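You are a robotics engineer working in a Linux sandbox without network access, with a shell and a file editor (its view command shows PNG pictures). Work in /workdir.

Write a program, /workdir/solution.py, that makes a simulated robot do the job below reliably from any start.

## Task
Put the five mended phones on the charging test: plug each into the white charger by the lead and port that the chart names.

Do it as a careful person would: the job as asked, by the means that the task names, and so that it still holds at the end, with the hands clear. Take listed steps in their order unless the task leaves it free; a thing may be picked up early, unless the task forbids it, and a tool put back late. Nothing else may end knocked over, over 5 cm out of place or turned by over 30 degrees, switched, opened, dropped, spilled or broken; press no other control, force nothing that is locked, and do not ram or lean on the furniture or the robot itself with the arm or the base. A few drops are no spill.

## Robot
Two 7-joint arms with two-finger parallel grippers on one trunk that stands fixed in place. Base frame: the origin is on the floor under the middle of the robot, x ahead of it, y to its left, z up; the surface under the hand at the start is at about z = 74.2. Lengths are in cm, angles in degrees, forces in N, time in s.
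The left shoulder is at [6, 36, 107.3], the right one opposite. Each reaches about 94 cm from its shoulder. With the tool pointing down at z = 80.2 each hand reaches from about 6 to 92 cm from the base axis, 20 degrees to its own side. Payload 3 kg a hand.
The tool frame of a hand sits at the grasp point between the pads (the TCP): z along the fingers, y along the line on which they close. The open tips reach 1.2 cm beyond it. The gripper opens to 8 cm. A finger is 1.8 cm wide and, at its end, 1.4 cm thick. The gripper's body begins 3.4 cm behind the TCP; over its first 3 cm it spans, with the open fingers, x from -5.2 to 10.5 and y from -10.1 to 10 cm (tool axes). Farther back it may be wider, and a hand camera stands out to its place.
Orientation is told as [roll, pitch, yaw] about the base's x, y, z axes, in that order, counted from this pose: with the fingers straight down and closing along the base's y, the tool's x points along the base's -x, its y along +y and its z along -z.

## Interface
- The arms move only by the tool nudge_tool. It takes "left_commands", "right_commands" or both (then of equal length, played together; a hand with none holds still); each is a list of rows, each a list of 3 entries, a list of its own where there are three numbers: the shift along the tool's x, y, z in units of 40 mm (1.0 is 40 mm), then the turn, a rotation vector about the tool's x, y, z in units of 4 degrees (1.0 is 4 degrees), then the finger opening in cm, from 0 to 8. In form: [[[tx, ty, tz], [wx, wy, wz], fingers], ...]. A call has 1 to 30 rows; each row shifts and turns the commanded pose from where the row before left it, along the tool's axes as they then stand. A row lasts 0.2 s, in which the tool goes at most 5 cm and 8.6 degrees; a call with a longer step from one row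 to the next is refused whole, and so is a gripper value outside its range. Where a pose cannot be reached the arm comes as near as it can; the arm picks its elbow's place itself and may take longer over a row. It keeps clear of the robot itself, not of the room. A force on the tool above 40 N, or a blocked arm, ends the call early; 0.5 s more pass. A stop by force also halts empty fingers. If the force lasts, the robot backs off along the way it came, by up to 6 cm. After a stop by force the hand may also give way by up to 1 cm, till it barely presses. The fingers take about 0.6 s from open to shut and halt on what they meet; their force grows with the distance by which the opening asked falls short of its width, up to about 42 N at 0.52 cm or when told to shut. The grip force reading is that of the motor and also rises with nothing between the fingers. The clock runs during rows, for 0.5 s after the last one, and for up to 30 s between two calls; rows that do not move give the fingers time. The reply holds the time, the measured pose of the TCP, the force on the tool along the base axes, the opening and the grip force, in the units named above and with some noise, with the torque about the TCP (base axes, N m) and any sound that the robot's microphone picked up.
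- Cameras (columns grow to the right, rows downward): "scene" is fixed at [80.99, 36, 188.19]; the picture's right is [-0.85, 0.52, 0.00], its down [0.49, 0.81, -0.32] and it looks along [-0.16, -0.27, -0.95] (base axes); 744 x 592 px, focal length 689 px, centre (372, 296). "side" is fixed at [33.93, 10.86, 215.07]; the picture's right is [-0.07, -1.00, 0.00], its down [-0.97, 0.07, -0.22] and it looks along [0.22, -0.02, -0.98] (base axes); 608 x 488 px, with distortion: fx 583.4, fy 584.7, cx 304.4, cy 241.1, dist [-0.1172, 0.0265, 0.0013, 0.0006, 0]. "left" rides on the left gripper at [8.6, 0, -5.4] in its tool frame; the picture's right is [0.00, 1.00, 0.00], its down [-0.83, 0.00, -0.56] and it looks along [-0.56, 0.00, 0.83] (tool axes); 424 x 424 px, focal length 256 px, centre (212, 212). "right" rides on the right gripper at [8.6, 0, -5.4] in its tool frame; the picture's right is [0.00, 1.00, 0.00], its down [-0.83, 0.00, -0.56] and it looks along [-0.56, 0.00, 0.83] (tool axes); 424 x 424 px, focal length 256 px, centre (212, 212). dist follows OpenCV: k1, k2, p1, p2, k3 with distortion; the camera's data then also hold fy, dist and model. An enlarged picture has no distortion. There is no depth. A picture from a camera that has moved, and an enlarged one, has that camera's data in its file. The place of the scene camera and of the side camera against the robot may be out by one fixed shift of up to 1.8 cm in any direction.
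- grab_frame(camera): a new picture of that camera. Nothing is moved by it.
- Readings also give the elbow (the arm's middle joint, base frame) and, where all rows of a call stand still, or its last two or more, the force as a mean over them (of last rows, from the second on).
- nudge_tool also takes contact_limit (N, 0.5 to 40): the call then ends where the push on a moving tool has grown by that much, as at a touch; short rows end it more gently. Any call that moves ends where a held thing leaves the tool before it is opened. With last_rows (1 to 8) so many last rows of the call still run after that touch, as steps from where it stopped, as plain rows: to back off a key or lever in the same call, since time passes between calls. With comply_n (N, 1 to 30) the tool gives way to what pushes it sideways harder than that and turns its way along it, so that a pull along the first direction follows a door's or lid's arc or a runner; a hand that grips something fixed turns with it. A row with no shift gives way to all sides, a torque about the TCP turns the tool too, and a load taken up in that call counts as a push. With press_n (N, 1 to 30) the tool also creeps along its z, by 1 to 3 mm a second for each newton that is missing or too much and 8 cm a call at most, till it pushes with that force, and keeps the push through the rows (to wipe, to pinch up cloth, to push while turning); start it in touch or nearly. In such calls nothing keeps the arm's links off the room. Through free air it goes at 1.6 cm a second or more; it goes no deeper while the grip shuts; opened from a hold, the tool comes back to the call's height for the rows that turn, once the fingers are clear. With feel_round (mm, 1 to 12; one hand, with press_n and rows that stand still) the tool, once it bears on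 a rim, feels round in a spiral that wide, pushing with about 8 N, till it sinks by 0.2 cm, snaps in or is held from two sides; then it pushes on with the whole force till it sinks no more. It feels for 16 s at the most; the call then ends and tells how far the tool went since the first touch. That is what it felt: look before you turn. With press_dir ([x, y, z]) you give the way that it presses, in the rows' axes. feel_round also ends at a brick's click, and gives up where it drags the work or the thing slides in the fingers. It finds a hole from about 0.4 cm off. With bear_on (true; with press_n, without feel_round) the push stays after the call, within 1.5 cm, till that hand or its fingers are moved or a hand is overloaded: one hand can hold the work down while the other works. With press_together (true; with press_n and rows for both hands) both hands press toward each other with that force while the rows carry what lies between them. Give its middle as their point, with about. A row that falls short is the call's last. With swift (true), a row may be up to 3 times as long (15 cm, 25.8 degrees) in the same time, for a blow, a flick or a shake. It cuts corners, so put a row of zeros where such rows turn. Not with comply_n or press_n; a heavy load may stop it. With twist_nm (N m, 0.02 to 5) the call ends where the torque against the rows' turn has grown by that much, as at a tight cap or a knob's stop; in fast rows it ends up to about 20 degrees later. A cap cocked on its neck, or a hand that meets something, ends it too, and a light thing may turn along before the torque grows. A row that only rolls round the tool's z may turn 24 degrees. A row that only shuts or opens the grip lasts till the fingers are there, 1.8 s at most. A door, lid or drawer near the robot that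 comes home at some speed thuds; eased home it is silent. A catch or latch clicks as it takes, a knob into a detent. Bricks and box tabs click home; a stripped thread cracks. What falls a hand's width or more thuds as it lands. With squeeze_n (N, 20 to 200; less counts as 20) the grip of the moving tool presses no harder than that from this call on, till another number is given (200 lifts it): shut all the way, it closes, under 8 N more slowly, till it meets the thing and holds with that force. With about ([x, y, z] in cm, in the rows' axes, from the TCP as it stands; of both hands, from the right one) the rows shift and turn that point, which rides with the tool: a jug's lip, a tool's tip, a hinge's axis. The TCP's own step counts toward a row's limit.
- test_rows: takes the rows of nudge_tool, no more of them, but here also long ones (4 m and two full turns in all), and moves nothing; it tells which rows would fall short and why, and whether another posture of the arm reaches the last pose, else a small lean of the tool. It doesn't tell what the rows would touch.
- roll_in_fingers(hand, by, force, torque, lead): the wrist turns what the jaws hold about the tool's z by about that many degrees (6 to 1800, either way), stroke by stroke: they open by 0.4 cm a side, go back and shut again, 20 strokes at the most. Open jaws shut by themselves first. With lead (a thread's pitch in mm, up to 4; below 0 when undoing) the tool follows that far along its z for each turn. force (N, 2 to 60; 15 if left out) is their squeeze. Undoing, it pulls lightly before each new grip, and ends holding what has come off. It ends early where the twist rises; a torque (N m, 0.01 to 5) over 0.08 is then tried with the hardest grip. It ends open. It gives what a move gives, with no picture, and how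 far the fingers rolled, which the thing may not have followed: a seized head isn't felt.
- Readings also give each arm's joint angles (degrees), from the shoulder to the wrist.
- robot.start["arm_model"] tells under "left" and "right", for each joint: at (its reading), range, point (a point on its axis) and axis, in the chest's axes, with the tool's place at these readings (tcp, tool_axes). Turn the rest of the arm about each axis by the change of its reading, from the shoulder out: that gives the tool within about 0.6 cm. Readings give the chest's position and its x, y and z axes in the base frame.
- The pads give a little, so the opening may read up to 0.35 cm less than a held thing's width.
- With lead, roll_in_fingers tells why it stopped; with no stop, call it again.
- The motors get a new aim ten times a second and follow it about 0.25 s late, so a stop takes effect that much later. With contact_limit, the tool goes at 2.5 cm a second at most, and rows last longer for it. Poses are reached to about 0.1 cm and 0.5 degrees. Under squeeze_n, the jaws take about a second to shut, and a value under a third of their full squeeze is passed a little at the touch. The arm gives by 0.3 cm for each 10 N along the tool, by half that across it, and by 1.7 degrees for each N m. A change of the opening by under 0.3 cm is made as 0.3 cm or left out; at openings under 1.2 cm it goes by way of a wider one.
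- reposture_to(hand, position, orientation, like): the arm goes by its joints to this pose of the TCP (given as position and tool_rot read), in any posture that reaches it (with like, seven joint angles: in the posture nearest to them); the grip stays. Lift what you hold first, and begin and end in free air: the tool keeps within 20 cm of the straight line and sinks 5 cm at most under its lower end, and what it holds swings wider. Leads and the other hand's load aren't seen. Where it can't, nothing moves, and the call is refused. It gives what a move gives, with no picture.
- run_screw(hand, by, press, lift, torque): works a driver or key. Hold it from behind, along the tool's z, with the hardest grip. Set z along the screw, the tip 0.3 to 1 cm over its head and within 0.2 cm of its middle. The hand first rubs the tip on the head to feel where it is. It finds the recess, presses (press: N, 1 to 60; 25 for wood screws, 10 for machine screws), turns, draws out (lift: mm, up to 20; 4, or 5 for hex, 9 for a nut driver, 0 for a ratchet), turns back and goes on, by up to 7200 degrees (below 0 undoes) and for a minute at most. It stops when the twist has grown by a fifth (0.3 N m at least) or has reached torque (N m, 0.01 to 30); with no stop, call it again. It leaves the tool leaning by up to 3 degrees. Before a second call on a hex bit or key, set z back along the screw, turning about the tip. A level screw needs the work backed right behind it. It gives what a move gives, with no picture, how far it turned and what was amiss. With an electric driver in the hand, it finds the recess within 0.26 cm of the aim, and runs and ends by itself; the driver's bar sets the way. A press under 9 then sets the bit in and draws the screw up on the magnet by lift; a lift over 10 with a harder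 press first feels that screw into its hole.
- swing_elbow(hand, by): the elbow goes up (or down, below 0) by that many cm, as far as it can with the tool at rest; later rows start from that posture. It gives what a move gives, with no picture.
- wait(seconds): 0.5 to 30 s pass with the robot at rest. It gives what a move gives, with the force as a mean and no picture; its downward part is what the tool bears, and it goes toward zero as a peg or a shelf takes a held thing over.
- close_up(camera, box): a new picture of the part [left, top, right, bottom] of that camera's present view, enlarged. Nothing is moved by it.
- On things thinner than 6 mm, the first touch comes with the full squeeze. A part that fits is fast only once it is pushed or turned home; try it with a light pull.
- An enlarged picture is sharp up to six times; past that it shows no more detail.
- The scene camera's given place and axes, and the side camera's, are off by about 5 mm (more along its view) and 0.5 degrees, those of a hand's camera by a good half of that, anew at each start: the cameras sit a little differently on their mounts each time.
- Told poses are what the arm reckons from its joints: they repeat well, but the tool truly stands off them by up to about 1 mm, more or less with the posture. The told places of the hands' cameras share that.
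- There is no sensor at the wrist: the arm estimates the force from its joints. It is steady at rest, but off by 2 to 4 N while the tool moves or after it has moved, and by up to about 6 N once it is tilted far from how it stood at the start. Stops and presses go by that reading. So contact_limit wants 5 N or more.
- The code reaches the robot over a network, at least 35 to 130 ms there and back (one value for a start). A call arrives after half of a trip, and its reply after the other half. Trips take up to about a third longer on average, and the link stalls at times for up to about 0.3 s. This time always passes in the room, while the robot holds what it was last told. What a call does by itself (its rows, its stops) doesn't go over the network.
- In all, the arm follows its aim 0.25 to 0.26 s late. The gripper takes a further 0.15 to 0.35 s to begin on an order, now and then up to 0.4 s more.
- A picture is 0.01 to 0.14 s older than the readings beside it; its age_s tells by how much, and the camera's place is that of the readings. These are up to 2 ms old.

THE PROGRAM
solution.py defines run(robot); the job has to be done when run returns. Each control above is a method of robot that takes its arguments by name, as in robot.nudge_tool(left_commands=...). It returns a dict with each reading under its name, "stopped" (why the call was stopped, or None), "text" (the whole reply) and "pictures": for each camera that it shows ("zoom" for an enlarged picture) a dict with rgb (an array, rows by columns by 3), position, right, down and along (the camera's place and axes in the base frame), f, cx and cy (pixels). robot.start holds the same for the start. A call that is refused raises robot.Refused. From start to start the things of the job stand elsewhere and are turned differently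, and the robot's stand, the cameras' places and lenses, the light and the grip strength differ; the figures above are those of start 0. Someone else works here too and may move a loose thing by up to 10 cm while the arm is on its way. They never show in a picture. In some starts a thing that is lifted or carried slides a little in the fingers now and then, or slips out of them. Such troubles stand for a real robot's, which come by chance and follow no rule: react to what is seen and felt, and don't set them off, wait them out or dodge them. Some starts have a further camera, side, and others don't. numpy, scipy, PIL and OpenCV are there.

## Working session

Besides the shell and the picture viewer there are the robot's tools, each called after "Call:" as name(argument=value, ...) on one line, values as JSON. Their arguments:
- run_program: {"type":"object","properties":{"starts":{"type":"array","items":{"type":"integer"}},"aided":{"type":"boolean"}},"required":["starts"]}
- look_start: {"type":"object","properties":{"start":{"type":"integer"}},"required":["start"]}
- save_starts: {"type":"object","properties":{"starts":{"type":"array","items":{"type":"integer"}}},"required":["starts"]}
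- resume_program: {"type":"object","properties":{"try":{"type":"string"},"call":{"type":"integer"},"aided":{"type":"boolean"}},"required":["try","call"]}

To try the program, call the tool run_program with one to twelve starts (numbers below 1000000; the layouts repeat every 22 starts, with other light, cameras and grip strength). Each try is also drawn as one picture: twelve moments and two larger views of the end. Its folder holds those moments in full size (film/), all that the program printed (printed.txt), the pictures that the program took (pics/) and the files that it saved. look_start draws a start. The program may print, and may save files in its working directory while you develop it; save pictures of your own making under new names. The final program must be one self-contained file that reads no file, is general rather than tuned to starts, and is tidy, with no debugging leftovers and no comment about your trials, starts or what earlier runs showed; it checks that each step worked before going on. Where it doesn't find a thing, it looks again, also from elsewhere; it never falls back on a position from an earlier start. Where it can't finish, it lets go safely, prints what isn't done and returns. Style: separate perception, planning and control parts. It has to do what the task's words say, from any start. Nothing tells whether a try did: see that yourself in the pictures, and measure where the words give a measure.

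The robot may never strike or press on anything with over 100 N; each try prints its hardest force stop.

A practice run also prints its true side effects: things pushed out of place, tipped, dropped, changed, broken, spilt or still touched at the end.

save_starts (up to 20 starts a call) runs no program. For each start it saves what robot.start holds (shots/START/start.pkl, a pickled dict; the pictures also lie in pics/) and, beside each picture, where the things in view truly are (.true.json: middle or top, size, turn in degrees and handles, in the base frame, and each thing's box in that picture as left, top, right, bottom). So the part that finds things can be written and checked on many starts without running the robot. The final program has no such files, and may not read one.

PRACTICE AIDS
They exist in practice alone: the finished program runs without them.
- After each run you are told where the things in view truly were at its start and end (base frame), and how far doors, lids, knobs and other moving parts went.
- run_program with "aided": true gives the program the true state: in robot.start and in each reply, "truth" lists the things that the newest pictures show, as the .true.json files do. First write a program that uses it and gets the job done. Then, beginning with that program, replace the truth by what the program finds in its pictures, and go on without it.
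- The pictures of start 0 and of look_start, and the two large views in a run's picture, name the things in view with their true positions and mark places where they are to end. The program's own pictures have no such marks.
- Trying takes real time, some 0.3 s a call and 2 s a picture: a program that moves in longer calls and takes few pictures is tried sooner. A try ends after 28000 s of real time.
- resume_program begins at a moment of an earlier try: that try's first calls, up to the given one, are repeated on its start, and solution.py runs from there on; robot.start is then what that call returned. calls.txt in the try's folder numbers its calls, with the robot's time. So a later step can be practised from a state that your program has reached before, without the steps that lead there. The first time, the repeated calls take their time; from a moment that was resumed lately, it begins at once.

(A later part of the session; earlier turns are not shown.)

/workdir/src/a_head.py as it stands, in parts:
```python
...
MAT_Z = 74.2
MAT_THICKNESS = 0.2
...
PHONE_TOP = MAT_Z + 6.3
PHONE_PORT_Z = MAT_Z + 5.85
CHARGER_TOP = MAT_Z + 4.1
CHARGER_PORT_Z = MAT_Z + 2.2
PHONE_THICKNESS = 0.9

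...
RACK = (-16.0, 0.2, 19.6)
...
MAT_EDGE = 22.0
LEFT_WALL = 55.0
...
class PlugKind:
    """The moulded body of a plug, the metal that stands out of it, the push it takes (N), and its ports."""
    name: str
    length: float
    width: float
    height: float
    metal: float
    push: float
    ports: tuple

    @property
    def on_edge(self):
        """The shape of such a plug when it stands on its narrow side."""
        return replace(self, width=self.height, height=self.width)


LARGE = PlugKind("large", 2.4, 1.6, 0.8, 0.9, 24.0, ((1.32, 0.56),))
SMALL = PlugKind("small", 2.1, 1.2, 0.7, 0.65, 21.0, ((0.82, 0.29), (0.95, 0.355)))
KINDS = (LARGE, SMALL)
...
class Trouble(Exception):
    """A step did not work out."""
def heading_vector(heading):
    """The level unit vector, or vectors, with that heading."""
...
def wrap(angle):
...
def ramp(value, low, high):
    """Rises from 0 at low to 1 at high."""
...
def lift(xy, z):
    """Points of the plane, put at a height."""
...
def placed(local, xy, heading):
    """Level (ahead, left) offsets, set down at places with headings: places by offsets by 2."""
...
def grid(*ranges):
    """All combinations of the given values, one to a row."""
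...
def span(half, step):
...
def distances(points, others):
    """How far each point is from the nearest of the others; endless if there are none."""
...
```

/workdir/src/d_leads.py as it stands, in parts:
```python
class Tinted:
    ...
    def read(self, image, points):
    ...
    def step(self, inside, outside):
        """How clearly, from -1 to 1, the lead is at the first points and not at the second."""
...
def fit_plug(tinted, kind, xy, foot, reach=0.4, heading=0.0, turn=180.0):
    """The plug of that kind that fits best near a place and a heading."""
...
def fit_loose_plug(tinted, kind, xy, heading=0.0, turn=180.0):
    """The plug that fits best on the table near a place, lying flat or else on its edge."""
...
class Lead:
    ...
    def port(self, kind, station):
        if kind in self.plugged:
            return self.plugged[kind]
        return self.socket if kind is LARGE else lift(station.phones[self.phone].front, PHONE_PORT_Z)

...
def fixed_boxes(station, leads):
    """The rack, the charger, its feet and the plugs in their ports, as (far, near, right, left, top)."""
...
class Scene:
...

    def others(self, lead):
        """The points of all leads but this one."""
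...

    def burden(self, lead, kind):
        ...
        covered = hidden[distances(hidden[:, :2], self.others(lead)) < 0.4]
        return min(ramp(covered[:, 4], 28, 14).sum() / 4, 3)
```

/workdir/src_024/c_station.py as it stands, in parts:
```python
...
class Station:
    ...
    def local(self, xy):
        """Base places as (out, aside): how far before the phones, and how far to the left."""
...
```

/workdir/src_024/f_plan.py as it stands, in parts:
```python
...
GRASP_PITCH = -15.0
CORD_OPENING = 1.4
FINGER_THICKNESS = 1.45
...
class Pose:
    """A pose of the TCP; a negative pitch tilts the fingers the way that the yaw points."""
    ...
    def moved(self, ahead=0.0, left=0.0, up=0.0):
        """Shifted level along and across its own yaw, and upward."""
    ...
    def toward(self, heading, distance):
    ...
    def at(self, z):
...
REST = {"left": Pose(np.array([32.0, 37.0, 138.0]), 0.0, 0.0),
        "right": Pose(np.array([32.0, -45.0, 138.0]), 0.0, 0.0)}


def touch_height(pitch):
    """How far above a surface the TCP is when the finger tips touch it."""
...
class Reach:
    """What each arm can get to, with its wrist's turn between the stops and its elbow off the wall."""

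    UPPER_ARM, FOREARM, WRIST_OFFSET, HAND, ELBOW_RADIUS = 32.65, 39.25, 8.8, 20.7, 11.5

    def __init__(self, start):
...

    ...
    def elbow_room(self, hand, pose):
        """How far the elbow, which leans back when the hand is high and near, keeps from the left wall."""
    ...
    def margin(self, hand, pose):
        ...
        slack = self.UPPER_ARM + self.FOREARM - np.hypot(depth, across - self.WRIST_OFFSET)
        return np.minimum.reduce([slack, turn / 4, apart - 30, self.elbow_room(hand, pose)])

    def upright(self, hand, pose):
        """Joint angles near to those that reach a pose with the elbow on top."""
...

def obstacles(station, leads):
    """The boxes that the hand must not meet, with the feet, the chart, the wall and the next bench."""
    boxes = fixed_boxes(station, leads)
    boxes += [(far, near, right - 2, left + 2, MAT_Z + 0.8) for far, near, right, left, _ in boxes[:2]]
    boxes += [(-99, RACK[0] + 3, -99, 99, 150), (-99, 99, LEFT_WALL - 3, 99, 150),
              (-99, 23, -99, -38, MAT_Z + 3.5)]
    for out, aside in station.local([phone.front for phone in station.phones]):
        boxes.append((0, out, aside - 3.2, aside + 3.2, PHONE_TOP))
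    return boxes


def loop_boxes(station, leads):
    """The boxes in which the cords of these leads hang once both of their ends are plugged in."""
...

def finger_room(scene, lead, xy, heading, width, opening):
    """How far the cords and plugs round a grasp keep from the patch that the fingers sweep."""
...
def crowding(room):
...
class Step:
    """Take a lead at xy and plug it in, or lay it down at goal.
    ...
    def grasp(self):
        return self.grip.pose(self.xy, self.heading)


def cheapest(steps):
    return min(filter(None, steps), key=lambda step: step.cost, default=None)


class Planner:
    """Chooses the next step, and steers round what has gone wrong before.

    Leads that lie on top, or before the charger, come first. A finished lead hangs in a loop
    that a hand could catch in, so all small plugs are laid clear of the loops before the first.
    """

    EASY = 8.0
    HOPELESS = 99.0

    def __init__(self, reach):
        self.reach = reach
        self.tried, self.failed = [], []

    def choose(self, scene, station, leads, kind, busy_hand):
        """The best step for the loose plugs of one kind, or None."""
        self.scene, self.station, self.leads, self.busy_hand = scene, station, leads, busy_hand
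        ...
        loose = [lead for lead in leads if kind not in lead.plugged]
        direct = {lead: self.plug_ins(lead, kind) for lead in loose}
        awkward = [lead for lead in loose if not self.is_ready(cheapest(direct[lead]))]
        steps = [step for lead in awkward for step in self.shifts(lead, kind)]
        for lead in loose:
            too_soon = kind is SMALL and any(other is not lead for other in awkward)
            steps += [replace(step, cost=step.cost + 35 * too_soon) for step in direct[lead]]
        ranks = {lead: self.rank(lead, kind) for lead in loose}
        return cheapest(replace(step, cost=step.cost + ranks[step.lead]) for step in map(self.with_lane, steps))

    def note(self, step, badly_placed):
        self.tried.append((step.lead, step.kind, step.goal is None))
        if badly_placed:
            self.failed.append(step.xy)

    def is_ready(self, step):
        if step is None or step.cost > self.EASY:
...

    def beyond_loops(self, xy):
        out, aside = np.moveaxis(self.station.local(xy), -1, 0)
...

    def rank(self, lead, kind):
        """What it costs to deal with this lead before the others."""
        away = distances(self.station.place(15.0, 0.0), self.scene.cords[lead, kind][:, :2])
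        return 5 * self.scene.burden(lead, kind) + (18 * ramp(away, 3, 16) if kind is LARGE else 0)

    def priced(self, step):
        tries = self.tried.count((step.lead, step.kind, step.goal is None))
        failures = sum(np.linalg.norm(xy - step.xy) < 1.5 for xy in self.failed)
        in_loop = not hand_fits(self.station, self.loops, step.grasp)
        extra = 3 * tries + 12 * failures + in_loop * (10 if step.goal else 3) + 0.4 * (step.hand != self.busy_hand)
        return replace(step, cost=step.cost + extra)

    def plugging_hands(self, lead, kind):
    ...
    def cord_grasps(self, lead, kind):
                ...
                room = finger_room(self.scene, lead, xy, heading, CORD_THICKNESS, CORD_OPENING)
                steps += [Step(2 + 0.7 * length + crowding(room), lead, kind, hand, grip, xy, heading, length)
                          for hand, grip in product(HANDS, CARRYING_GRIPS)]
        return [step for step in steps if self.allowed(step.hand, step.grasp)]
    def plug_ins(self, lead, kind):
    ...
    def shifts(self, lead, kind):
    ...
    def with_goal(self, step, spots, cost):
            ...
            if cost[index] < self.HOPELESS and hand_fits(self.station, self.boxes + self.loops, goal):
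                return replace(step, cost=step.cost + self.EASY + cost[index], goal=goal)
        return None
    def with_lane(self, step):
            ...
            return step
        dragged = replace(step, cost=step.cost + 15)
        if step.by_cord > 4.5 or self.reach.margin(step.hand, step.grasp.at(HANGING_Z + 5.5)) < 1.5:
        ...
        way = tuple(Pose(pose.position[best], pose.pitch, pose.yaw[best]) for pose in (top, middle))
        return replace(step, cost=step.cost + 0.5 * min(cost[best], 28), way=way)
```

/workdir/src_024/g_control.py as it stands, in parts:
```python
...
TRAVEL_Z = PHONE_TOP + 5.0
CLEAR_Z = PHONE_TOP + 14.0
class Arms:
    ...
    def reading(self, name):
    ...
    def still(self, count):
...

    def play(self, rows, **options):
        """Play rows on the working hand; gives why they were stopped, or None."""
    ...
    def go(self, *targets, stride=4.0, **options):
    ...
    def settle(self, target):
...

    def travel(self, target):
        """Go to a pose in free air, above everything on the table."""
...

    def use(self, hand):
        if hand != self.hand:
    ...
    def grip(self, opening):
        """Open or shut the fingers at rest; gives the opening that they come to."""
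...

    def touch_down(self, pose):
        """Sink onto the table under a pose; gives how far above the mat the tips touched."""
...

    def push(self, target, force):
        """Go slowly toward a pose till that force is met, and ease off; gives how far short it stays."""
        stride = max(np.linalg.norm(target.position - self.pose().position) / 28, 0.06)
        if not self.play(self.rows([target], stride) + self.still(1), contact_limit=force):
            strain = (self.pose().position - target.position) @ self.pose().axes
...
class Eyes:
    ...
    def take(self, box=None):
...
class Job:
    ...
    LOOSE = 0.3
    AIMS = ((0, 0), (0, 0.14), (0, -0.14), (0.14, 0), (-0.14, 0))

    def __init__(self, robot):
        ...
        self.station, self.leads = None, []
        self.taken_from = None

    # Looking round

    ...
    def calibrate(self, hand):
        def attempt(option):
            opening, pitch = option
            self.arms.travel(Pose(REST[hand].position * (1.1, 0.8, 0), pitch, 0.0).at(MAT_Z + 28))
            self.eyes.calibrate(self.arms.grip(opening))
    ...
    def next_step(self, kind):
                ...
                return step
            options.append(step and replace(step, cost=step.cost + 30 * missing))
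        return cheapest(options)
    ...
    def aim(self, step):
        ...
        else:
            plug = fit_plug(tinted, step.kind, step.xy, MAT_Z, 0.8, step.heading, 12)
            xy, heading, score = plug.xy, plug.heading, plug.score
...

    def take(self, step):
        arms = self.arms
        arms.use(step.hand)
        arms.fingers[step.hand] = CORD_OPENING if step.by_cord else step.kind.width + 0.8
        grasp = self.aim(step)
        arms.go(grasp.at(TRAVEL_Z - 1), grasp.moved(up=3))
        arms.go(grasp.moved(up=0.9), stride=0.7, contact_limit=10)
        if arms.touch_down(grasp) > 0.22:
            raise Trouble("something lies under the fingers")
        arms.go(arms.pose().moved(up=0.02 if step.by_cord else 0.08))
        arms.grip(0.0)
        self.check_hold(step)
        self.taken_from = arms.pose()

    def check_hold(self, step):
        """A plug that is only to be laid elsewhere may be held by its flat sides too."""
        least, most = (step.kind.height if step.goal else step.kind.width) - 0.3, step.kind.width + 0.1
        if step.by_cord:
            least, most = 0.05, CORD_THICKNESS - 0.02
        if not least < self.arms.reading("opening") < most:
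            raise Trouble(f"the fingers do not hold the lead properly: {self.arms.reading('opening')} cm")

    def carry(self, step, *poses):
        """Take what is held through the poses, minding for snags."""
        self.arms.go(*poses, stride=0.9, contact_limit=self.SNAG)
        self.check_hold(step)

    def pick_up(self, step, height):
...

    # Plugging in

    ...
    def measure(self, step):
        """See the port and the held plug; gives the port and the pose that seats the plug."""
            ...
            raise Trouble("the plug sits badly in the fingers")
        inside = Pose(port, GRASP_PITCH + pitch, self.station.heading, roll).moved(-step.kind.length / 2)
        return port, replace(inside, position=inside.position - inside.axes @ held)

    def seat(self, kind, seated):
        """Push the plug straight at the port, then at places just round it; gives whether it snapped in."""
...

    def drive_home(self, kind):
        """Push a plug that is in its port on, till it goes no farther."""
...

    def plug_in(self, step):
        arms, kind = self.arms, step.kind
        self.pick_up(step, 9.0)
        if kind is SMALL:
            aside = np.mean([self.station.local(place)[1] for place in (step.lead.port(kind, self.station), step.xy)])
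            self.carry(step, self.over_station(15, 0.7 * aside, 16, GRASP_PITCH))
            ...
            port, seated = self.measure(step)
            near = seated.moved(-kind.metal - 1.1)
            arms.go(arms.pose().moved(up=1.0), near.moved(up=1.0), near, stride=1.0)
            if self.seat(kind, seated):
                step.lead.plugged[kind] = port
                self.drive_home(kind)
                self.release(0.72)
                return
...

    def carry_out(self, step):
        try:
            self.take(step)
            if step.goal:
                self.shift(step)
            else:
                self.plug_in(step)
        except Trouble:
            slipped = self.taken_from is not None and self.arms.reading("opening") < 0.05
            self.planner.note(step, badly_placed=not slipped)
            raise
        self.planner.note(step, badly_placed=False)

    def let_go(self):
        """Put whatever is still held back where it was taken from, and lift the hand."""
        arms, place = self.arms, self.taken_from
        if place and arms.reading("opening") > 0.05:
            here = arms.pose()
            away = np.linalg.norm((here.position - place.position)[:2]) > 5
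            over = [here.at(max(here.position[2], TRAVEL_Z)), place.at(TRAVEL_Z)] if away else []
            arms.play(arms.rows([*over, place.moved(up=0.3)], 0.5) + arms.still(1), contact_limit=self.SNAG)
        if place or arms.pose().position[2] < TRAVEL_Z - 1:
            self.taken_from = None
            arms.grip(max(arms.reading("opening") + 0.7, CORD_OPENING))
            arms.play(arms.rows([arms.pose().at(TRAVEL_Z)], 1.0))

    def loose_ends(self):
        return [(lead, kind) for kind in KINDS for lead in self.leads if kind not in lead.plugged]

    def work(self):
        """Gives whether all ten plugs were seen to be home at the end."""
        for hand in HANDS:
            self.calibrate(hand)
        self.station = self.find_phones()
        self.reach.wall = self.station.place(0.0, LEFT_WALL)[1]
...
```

```bash
cd /workdir && python - <<'E'
def sub(f,a,b,n=1):
    s=open(f).read(); assert s.count(a)>=1,(f,a); open(f,'w').write(s.replace(a,b,n))
def between(f,a,b,new):
    s=open(f).read(); i=s.index(a); j=s.index(b,i); open(f,'w').write(s[:i]+new+s[j:])
f='src/f_plan.py'
sub(f,'''        "right": Pose(np.array([32.0, -45.0, 138.0]), 0.0, 0.0)}
''','''        "right": Pose(np.array([32.0, -45.0, 138.0]), 0.0, 0.0)}
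READY = {"left": Pose(np.array([35.0, 30.0, 102.0]), 0.0, 0.0),
         "right": Pose(np.array([35.0, -36.0, 102.0]), 0.0, 0.0)}
''')
sub(f,"ELBOW_RADIUS = 32.65, 39.25, 8.8, 20.7, 11.5","ELBOW_RADIUS = 32.65, 39.25, 8.8, 20.7, 11.0")
sub(f,"apart - 30, self.elbow_room(hand, pose)])","apart - 30, self.elbow_room(hand, pose) - 1.5])")
between(f,"def obstacles(","def loop_boxes",'''def obstacles(station, leads):
    """The boxes that the hand must not meet, with the rack's feet, the chart, the wall and the next bench."""
    boxes = fixed_boxes(station, leads)
    boxes += [(*RACK[:2], -RACK[2] - 2, RACK[2] + 2, MAT_Z + 0.8), (-99, RACK[0] + 3, -99, 99, 150),
              (-99, 99, LEFT_WALL - 3, 99, 150), (-99, 23, -99, -38, MAT_Z + 3.5)]
    for out, aside in station.local([phone.front for phone in station.phones]):
        boxes.append((0, out, aside - 3.2, aside + 3.2, PHONE_TOP))
    return boxes


''')
sub(f,'''def finger_room(''','''def grounded(station, pose, opening):
    """A pose made for the mat, lowered to the table if the open fingers are beyond the mat's edge."""
    half = opening / 2 + FINGER_THICKNESS
    tips = placed(grid(span(1.2, 1.2), span(half, half)), pose.position, np.float64(pose.yaw))
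    return pose.moved(up=-MAT_THICKNESS * (station.local(tips)[:, 0].min() > MAT_EDGE))


def finger_room(''')
sub(f,'''        return self.grip.pose(self.xy, self.heading)

''','''        return self.grip.pose(self.xy, self.heading)

    def route(self, start, station):
        """The poses from the table to above the goal, or toward the port.

        A lead that is to be laid out is lifted till it hangs free. A plug that hangs from its
        cord is taken beyond the goal, so that it lands first and is drawn straight.
        """
        height = 6.5 + min(self.by_cord, 3) if self.goal else 9.0
        from_under_rack = np.clip(8 - station.local(start.position)[0], 0, 4)
        poses = [start.toward(station.heading, -from_under_rack).moved(up=height)]
        if self.way:
            top, middle = self.way
            poses += [poses[0].at(top.position[2] + 4), top.moved(up=4), top, middle]
        if self.goal:
            beyond = self.goal.toward(self.goal.yaw - self.grip.turn, min(self.by_cord, 8))
            poses.append(beyond.moved(up=2 + 1.5 * self.by_cord if self.way else height))
        elif self.kind is SMALL:
            aside = np.mean([station.local(place)[1] for place in (self.lead.port(SMALL, station), self.xy)])
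            poses.append(Pose(lift(station.place(15, 0.7 * aside), MAT_Z + 16), GRASP_PITCH, station.heading))
        return poses

''')
between(f,"        direct = {lead: self.plug_ins","    def note(",'''        direct = {lead: self.plug_ins(lead, kind) for lead in loose}
        astray = [lead for lead in loose if not any(self.is_in_place(step) for step in direct[lead])]
        steps = []
        for lead in loose:
            rank, burden = self.rank(lead, kind), scene.burden(lead, kind)
            if lead in astray or cheapest(direct[lead]).cost > self.EASY:
                steps += [step.dearer(rank + 5 * burden) for step in self.shifts(lead, kind)]
            too_soon = any(other is not lead for other in astray)
            extra = rank + 5 * burden if kind is LARGE else 18 * burden + 35 * too_soon
            steps += [step.dearer(extra) for step in direct[lead]]
        return cheapest(map(self.with_lane, steps))

''')
between(f,"    def is_ready(","    def beyond_loops",'''    def is_in_place(self, step):
        return step.kind is LARGE or self.beyond_loops(step.xy) > 0

''')
between(f,"    def rank(","    def priced",'''    def rank(self, lead, kind):
        """What it costs to leave the leads before the charger lying, and to take this one."""
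        away = distances(self.station.place(15.0, 0.0), self.scene.cords[lead, kind][:, :2])
        return 18 * ramp(away, 3, 16) if kind is LARGE else 0

''')
sub(f,'''    def route(self, start, station):''','''    def dearer(self, extra, **changes):
        return replace(self, cost=self.cost + extra, **changes)

    def route(self, start, station):''')
sub(f,'''        failures = sum(np.linalg.norm(xy - step.xy) < 1.5 for xy in self.failed)''','''        failures = sum(np.linalg.norm(xy - step.xy) < (3.0 if step.by_cord else 1.5) for xy in self.failed)''')
sub(f,'''        extra = 3 * tries + 12 * failures + in_loop * (10 if step.goal else 3) + 0.4 * (step.hand != self.busy_hand)
        return replace(step, cost=step.cost + extra)
''','''        swap = step.hand != self.busy_hand
        return step.dearer(3 * tries + 12 * failures + in_loop * (10 if step.goal else 3) + 0.4 * swap)
''')
sub(f,'''                steps += [Step(2 + 0.7 * length + crowding(room), lead, kind, hand, grip, xy, heading, length)
''','''                at_mat_edge = -1.5 < self.station.local(xy)[0] - MAT_EDGE < 2.3
                cost = 2 + 0.7 * length + crowding(room) + 10 * at_mat_edge
                steps += [Step(cost, lead, kind, hand, grip, xy, heading, length)
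''')
sub(f,"return replace(step, cost=step.cost + self.EASY + cost[index], goal=goal)","return step.dearer(self.EASY + cost[index], goal=goal)")
sub(f,"dragged = replace(step, cost=step.cost + 15)","dragged = step.dearer(15)")
sub(f,"return replace(step, cost=step.cost + 0.5 * min(cost[best], 28), way=way)","return step.dearer(0.5 * min(cost[best], 28), way=way)")

f='src/g_control.py'
between(f,"    def play(","    def go(",'''    def elbow_room(self):
        return self.reach.wall - Reach.ELBOW_RADIUS - self.reading("elbow")[1]

    def play(self, rows, **options):
        """Play rows on the working hand; gives why they were stopped, or None.

        The elbow drifts as the hand turns. Near the wall the hand therefore turns a little at
        a time, and the elbow is brought back in between.
        """
        while rows:
            turned = 4 * np.cumsum([np.linalg.norm(turn) for _, turn, _ in rows[:30]])
            if turned[-1] > 10 and self.elbow_room() < 4 and self.pose().position[2] > CLEAR_Z - 5:
                self.reposture(self.pose())
            count = int(np.sum(turned <= max(6 * self.elbow_room(), 16)))
            self.state = self.robot.nudge_tool(**{f"{self.hand}_commands": rows[:count]}, **options)
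            self.heard.update(*(re.findall(r"\\w+", line) for line in re.findall("heard:.*", self.state["text"])))
            if self.state["stopped"]:
                return self.state["stopped"]
            rows = rows[count:]
        return None

    def reposture(self, target):
        """Go to a pose by the joints, with the elbow on top; gives whether that could be done."""
        orientation = [0.0, float(target.pitch), float(wrap(target.yaw))]
        try:
            self.state = self.robot.reposture_to(hand=self.hand, position=target.position.tolist(),
                                                 orientation=orientation, like=self.reach.upright(self.hand, target))
        except self.robot.Refused:
            return False
        return True

''')
between(f,"    def travel(","    def use(",'''    def ease_to(self, target, stride, force):
        """Go toward a pose, but not against more than that force; gives whether nothing stopped it."""
        return not self.play(self.rows([target], stride) + self.still(1), contact_limit=force)

    def travel(self, target):
        """Go to a pose in free air, above everything on the table."""
        if self.is_resting():
            self.swing_to(READY[self.hand])
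        here = self.pose()
        rise = [here.at(TRAVEL_Z)] if here.position[2] < TRAVEL_Z - 0.5 else []
        drop = [target.at(TRAVEL_Z)] if target.position[2] < TRAVEL_Z - 0.5 else []
        self.go(*rise, *drop, target)

    def swing_to(self, target):
        """Go to a high pose by the joints if the arm can."""
        if self.pose().position[2] < CLEAR_Z - 0.5:
            self.go(self.pose().at(CLEAR_Z))
        if not self.reposture(target):
            self.go(target)

    def is_resting(self):
        return np.linalg.norm(self.pose().position - REST[self.hand].position) < 1

    def rest(self):
        if not self.is_resting():
            self.swing_to(REST[self.hand])

''')
between(f,"    def touch_down(","    def push(",'''    def sink(self, target):
        """Go gently down to a pose; gives how far above it the hand was held up."""
        for _ in range(3):
            before = self.pose().position[2]
            if self.ease_to(target, 0.09, 7) or not target.position[2] + 0.1 < self.pose().position[2] < before - 0.08:
                break
        return self.pose().position[2] - target.position[2]

''')
sub(f,"        if not self.play(self.rows([target], stride) + self.still(1), contact_limit=force):","        if self.ease_to(target, stride, force):")
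sub(f,'''    AIMS = ((0, 0), (0, 0.14), (0, -0.14), (0.14, 0), (-0.14, 0))
''','''    AIMS = (((0, 0), (0, 0.14), (-0.13, -0.07), (0.13, -0.07)),
            ((0, 0), (0, -0.14), (-0.13, 0.07), (0.13, 0.07)),
            ((0, 0), (-0.2, 0), (0.2, 0), (0, 0.24)))
''')
sub(f,"        self.taken_from = None\n\n    # Looking","        self.trail = []\n        self.tipping_side = 1\n\n    # Looking")
sub(f,"self.arms.travel(Pose(REST[hand].position * (1.1, 0.8, 0), pitch, 0.0).at(MAT_Z + 28))","self.arms.travel(replace(READY[hand], pitch=pitch))")
sub(f,"options.append(step and replace(step, cost=step.cost + 30 * missing))","options.append(step and step.dearer(30 * missing))")
sub(f,"plug = fit_plug(tinted, step.kind, step.xy, MAT_Z, 0.8, step.heading, 12)","plug = fit_loose_plug(tinted, step.kind, step.xy, step.heading, 12)")
between(f,"    def take(self, step)","    def check_hold",'''    def take(self, step):
        arms = self.arms
        arms.use(step.hand)
        arms.fingers[step.hand] = CORD_OPENING if step.by_cord else step.kind.width + 0.8
        grasp = grounded(self.station, self.aim(step), arms.fingers[step.hand])
        arms.go(grasp.at(TRAVEL_Z - 1), grasp.moved(up=3))
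        arms.go(grasp.moved(up=0.9), stride=0.7, contact_limit=10)
        if arms.sink(grasp.moved(up=0.03 if step.by_cord else 0.07)) > 0.17:
            raise Trouble("something lies under the fingers")
        arms.grip(0.0)

    def is_on_edge(self, step):
        return not step.by_cord and -0.25 < self.arms.reading("opening") - step.kind.height < 0.15

    def tip_over(self, kind):
        """Push a plug that stands on its edge between the fingers over onto its face."""
        arms, opening = self.arms, 3.4
        here = arms.pose()
        above = replace(here, pitch=0.0).moved(up=touch_height(0) - touch_height(here.pitch) + kind.height + 0.05)
        self.tipping_side *= -1
        arms.grip(opening)
        arms.go(above, stride=0.5)
        arms.go(above.moved(left=self.tipping_side * (opening - kind.height + kind.width * 1.5) / 2),
                stride=0.3, contact_limit=self.SNAG)
        self.release(0.5)

''')
between(f,"    def carry(","    # Plugging in",'''    def carry(self, step, pose):
        """Take what is held to a pose, minding for snags."""
        self.arms.go(pose, stride=0.9, contact_limit=self.SNAG)
        self.check_hold(step)

    def haul(self, step):
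        """Lift what was taken and bring it along the step's route, remembering the way back."""
        self.check_hold(step)
        self.trail = [self.arms.pose()]
        for pose in step.route(self.trail[0], self.station):
            self.carry(step, pose)
            self.trail.append(pose)

    def lay_down(self, pose):
        self.arms.ease_to(pose.moved(up=0.6), 0.5, self.SNAG)
        self.arms.ease_to(pose.moved(up=0.12), 0.12, self.SNAG)
        self.release(0.9)

    def release(self, rise):
        """Open a little, rise clear, and open wide so that no cord stays on top of a pad."""
        arms, self.trail = self.arms, []
        opening = arms.grip(max(arms.reading("opening") + 0.75, CORD_OPENING))
        up, right = rise * heading_vector(arms.pose().roll)
        arms.ease_to(arms.pose().moved(0, -right, up), 1.0, 15)
        arms.grip(min(opening + 2.0, 5.0))

''')
sub(f,'''        inside = Pose(port, GRASP_PITCH + pitch''','''        port = lift(port, 0.3 * port[2] + 0.7 * step.kind.port_z)
        inside = Pose(port, GRASP_PITCH + pitch''')
sub(f,"inside.position - inside.axes @ held)","inside.position - inside.axes @ held).moved(up=0.03)")
between(f,"    def seat(","    def drive_home",'''    def seat(self, kind, seated, aims):
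        """Push the plug straight at the port, and at places just round it; gives whether it snapped in."""
        arms, overrun = self.arms, 1.2
        arms.heard.discard("snap")
        for left, up in aims:
            aim = seated.moved(0, left, up)
            before = aim.moved(-kind.metal - 0.5)
            arms.go(before, stride=0.5)
            arms.settle(before)
            depth = kind.metal + overrun - arms.push(aim.moved(overrun), kind.push)
            if "snap" not in arms.heard and depth > 0.15:
                arms.push(aim.moved(overrun), kind.push + 5)
            if "snap" in arms.heard:
                return True
            arms.go(arms.pose().moved(-max(depth, 0) - 0.5), stride=0.3)
            if depth > 0.3:
                break
        return False

''')
between(f,"    def plug_in(","            near = seated",'''    def plug_in(self, step):
        arms, kind = self.arms, step.kind
        for aims in self.AIMS:
            port, seated = self.measure(step)
''')
sub(f,"if self.seat(kind, seated):","if self.seat(kind, seated, aims):")
sub(f,"self.release(0.72)","self.release(3.0)",5)
between(f,"    def carry_out(","    def loose_ends",'''    def carry_out(self, step):
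        try:
            self.take(step)
            if self.is_on_edge(step):
                self.tip_over(step.kind)
            else:
                self.haul(step)
                if step.goal:
                    self.lay_down(step.goal)
                else:
                    self.plug_in(step)
        except Trouble:
            slipped = bool(self.trail) and self.arms.reading("opening") < 0.05
            self.planner.note(step, badly_placed=not slipped)
            raise
        self.planner.note(step, badly_placed=False)

    def let_go(self):
        """Take whatever is still held back the way it came, put it down, and lift the hand."""
        arms = self.arms
        if self.trail and arms.reading("opening") > 0.05:
            place = self.trail[0]
            for pose in reversed(self.trail[1:]):
                if not any(arms.ease_to(pose, 0.9, self.SNAG) for _ in range(2)):
                    place = arms.pose().at(place.position[2])
                    break
            arms.ease_to(place.moved(up=1.0), 0.7, self.SNAG)
            self.lay_down(place)
        elif self.trail or arms.pose().position[2] < TRAVEL_Z - 1:
            self.release(0.9)
        if arms.pose().position[2] < TRAVEL_Z:
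            arms.play(arms.rows([arms.pose().at(TRAVEL_Z)], 1.0))

''')
f='src/a_head.py'
sub(f,"    ports: tuple\n","    port_z: float\n    ports: tuple\n")
sub(f,"24.0, ((1.32","24.0, MAT_Z + 2.2, ((1.32"); sub(f,"21.0, ((0.82","21.0, MAT_Z + 5.85, ((0.82")
sub(f,"PHONE_PORT_Z = MAT_Z + 5.85\n",""); sub(f,"CHARGER_PORT_Z = MAT_Z + 2.2\n","")
sub('src/c_station.py',"CHARGER_PORT_Z","LARGE.port_z"); sub('src/d_leads.py',"PHONE_PORT_Z","SMALL.port_z")
f='src/d_leads.py'
between(f,"    def others(","XXXX" if 0 else "        return min(ramp(covered",'''    def others(self, lead, among=None):
        """The points of all leads but this one."""
        return np.vstack([np.empty((0, 2)), *(self.clutter[other] for other in among or self.clutter if other is not lead)])

    def burden(self, lead, kind):
        """About how many unfinished leads lie on this one; those near its plug count most."""
        hidden = self.hidden[lead, kind]
        unfinished = [other for other in self.clutter if len(other.plugged) < len(KINDS)]
        covered = hidden[distances(hidden[:, :2], self.others(lead, unfinished)) < 0.4]
''')
E
cat /tmp/bash_jobs.1000/9cd17fe944f5/stdout
```

```text
(no output)
```

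```bash
cd /workdir && cat /tmp/bash_jobs.1000/9cd17fe944f5/stdout | cut -c1-900; tail -1 v/old.txt
```

```text
< start25 17 miss rS [24.  5.] z74.3 t90
> start25 17 miss rS [24.  5.] z74.3 t90; weak wS 0.58
< start25 42 ERR wS [ 3. 10.] 0.52 d39.3 a12
< start39 11 miss gS [13. 17.] z74.5 t90
< start39 13 miss gS [13. 17.] z74.5 t90
< start39 15 miss gS [13. 19.] z74.5 t90
< start39 17 miss gS [13. 19.] z74.5 t90
< start39 21 miss gS [13. 19.] z74.5 t90
< start39 23 miss gS [13. 19.] z74.5 t90
< start39 27 miss gS [13. 19.] z74.5 t90
> start25 42 ERR wS [27. -4.] 0.69 d18.5 a10
> start39 11 ERR gS [19. 17.] 0.81 d5.7 a3
> start39 13 ERR gS [19. 16.] 0.81 d6.0 a2
> start39 15 ERR gS [18. 17.] 0.59 d5.3 a4
> start39 17 ERR gS [19. 17.] 0.72 d6.0 a5
> start39 21 ERR gS [19. 17.] 0.74 d6.0 a5
> start39 23 ERR gS [19. 17.] 0.72 d6.1 a6
> start39 27 ERR gS [19. 17.] 0.66 d6.4 a7
< start39 81 miss gL [15. 19.] z75.0 t90
< start39 82 miss gL [15. 19.] z75.0 t90
< start39 83 ERR gL [-2. 19.] 0.86 d18.1 a74
< start39 85 miss gL [15. 19.] z75.0 t90
< start39 86 weak gL 0.53
> start50 15 ERR bL [ 9. -8.] 0.68 d3.8 a9; ERR bS [13. -9.] 0.69 d4.6 a6
< 156 scenes 806 plugs 53 bad mean t 3.3
> 156 scenes 806 plugs 38 bad mean t 5.3

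start25 17 miss rS [24.  5.] z74.3 t90; weak wS 0.58
start25 19 miss rS [24.  5.] z74.3 t90
start25 21 miss rS [24.  5.] z74.3 t90
start25 23 miss rS [24.  5.] z74.3 t90
start25 25 miss rS [24.  5.] z74.3 t90
start25 29 ERR gL [29. -5.] 0.59 d10.7 a8; ERR gS [30. -5.] 0.60 d7.9 a79; miss rS [24.  5.] z74.3 t90
start25 31 miss rS [24.  6.] z74.3 t90
start25 32 miss rS [24.  6.] z74.3 t90
start25 42 ERR wS [27. -4.] 0.69 d18.5 a10
start39 11 ERR gS [19. 17.] 0.81 d5.7 a3
start39 13 ERR gS [19. 16.] 0.81 d6.0 a2
start39 15 ERR gS [18. 17.] 0.59 d5.3 a4
start39 17 ERR gS [19. 17.] 0.72 d6.0 a5
start39 21 ERR gS [19. 17.] 0.74 d6.0 a5
start39 23 ERR gS [19. 17.] 0.72 d6.1 a6
start39 27 ERR gS [19. 17.] 0.66 d6.4 a7
start39 35 ERR wS [24.  6.] 0.69 d20.0 a44
start50 15 ERR bL [ 9. -8.] 0.68 d3.8 a9; ERR bS [13. -9.] 0.69 d4.6 a6
start54 23 miss gS [27. 39.] z74.3 t90
156 scenes 806 plugs 38 bad mean t 5.3
 74 ERR wS [ 35. -13.] 0.74 d0.4 a89; 75 ERR wS [ 35. -13.] 0.65 d0.5 a83; 76 ERR wS [ 35. -13.] 0.80 d0.4 a87; 77 ERR wS [ 35. -13.] 0.74 d0.4 a85; 78 ERR wS [ 35. -13.] 0.73 d0.3 a89; 79 ERR wS [ 35. -13.] 0.62 d0.5 a83; 80 ERR wS [ 35. -13.] 0.80 d0.4 a87; 81 ERR wS [ 35. -13.] 0.76 d0.5 a86; 83 ERR wS [ 33. -11.] 0.56 d0.3 a40; 84 miss wS [ 33. -11.] z74.9 t63; 85 ERR wS [ 33. -11.] 0.74 d0.3 a28; 87 ERR wS [ 33. -11.] 0.54 d0.2 a39; 88 miss wS [ 33. -11.] z74.9 t63; 89 ERR wS [ 33. -11.] 0.72 d0.3 a28; 91 ERR wS [ 33. -11.] 0.55 d0.2 a40;
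156 scenes 806 plugs 53 bad mean t 3.3
```

```bash
cd /workdir; ls; wc -l src/*.py; nproc; df -h /workdir | tail -1; cat src/a_head.py
```

```text
dev
pics
runs
shots
solution.py
src
src_020
src_024
start0
v
  134 src/a_head.py
  134 src/b_view.py
  205 src/c_station.py
  284 src/d_leads.py
   97 src/e_close.py
  433 src/f_plan.py
  555 src/g_control.py
 1842 total
2
/dev/vda        252G  3.8G   78G   5% /
"""Plug the five mended phones into the test charger as the chart says.

The program reads the chart, puts the large plug of every lead into its port of the
charger and then the other plug into its phone, and checks all ten at the end.  A plug
that the hand cannot get at is first laid somewhere better.

Lengths are in cm, angles in degrees, and places are in the base frame.
"""
import re
from dataclasses import dataclass, field, replace
from functools import cached_property
from itertools import combinations, product

import cv2
import numpy as np
from scipy import optimize
from scipy.spatial import cKDTree
from scipy.spatial.transform import Rotation

HANDS = ("left", "right")
LEADS = 5

# Sizes of the equipment.
MAT_Z = 74.2
MAT_THICKNESS = 0.2
CORD_THICKNESS = 0.35
CORD_LENGTH = 30.0
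CORD_STEP = 0.5
STRAIN_RELIEF = 1.0
PHONE_TOP = MAT_Z + 6.3
CHARGER_TOP = MAT_Z + 4.1
PHONE_THICKNESS = 0.9

# Outlines, measured from the phones' front ends: far side, near side, half the length.
RACK = (-16.0, 0.2, 19.6)
CHARGER = (1.4, 5.7, 9.3)
CHARGER_FEET = (2.0, 5.0, 11.7)
MAT_EDGE = 22.0
LEFT_WALL = 55.0


@dataclass(frozen=True)
class PlugKind:
    """The moulded body of a plug, the metal that stands out of it, the push it takes (N), and its ports."""
    name: str
    length: float
    width: float
    height: float
    metal: float
    push: float
    port_z: float
    ports: tuple

    @property
    def on_edge(self):
        """The shape of such a plug when it stands on its narrow side."""
        return replace(self, width=self.height, height=self.width)


LARGE = PlugKind("large", 2.4, 1.6, 0.8, 0.9, 24.0, MAT_Z + 2.2, ((1.32, 0.56),))
SMALL = PlugKind("small", 2.1, 1.2, 0.7, 0.65, 21.0, MAT_Z + 5.85, ((0.82, 0.29), (0.95, 0.355)))
KINDS = (LARGE, SMALL)


def other_end(kind):
    return SMALL if kind is LARGE else LARGE


class Trouble(Exception):
    """A step did not work out."""


def heading_vector(heading):
    """The level unit vector, or vectors, with that heading."""
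    angle = np.radians(heading)
    return np.stack([np.cos(angle), np.sin(angle)], axis=-1)


def heading_of(vector):
    return float(np.degrees(np.arctan2(vector[1], vector[0])))


def wrap(angle):
    return (angle + 180.0) % 360.0 - 180.0


def ramp(value, low, high):
    """Rises from 0 at low to 1 at high."""
    return np.clip((value - low) / (high - low), 0, 1)


def lift(xy, z):
    """Points of the plane, put at a height."""
    xy = np.asarray(xy, float)[..., :2]
    return np.concatenate([xy, np.broadcast_to(z, xy.shape[:-1])[..., None]], axis=-1)


def placed(local, xy, heading):
    """Level (ahead, left) offsets, set down at places with headings: places by offsets by 2."""
    ahead, left = (heading_vector(heading + turn)[..., None, :] for turn in (0, 90))
    return np.asarray(xy)[..., None, :2] + local[:, :1] * ahead + local[:, 1:2] * left


def tool_axes(pitch, yaw, roll=0.0):
    """The tool's x, y and z, as columns; the roll is about the level line that the yaw points along."""
    turn = Rotation.from_euler("yxz", [pitch, roll, yaw], degrees=True)
    return turn.as_matrix() @ np.diag([-1.0, 1.0, -1.0])


def grid(*ranges):
    """All combinations of the given values, one to a row."""
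    return np.stack(np.meshgrid(*ranges, indexing="ij"), axis=-1).reshape(-1, len(ranges))


def span(half, step):
    count = int(round(half / step))
    return np.arange(-count, count + 1) * step


def distances(points, others):
    """How far each point is from the nearest of the others; endless if there are none."""
    return cKDTree(others).query(points)[0]


def climb(score, start, stages):
    """Search ever finer grids round the best point; a stage lists (half, step) per axis."""
    best, value = np.asarray(start, float), -np.inf
    for stage in stages:
        trials = best + grid(*(span(half, step) for half, step in stage))
        values = score(trials)
        best, value = trials[np.argmax(values)], float(np.max(values))
    return best, value
```

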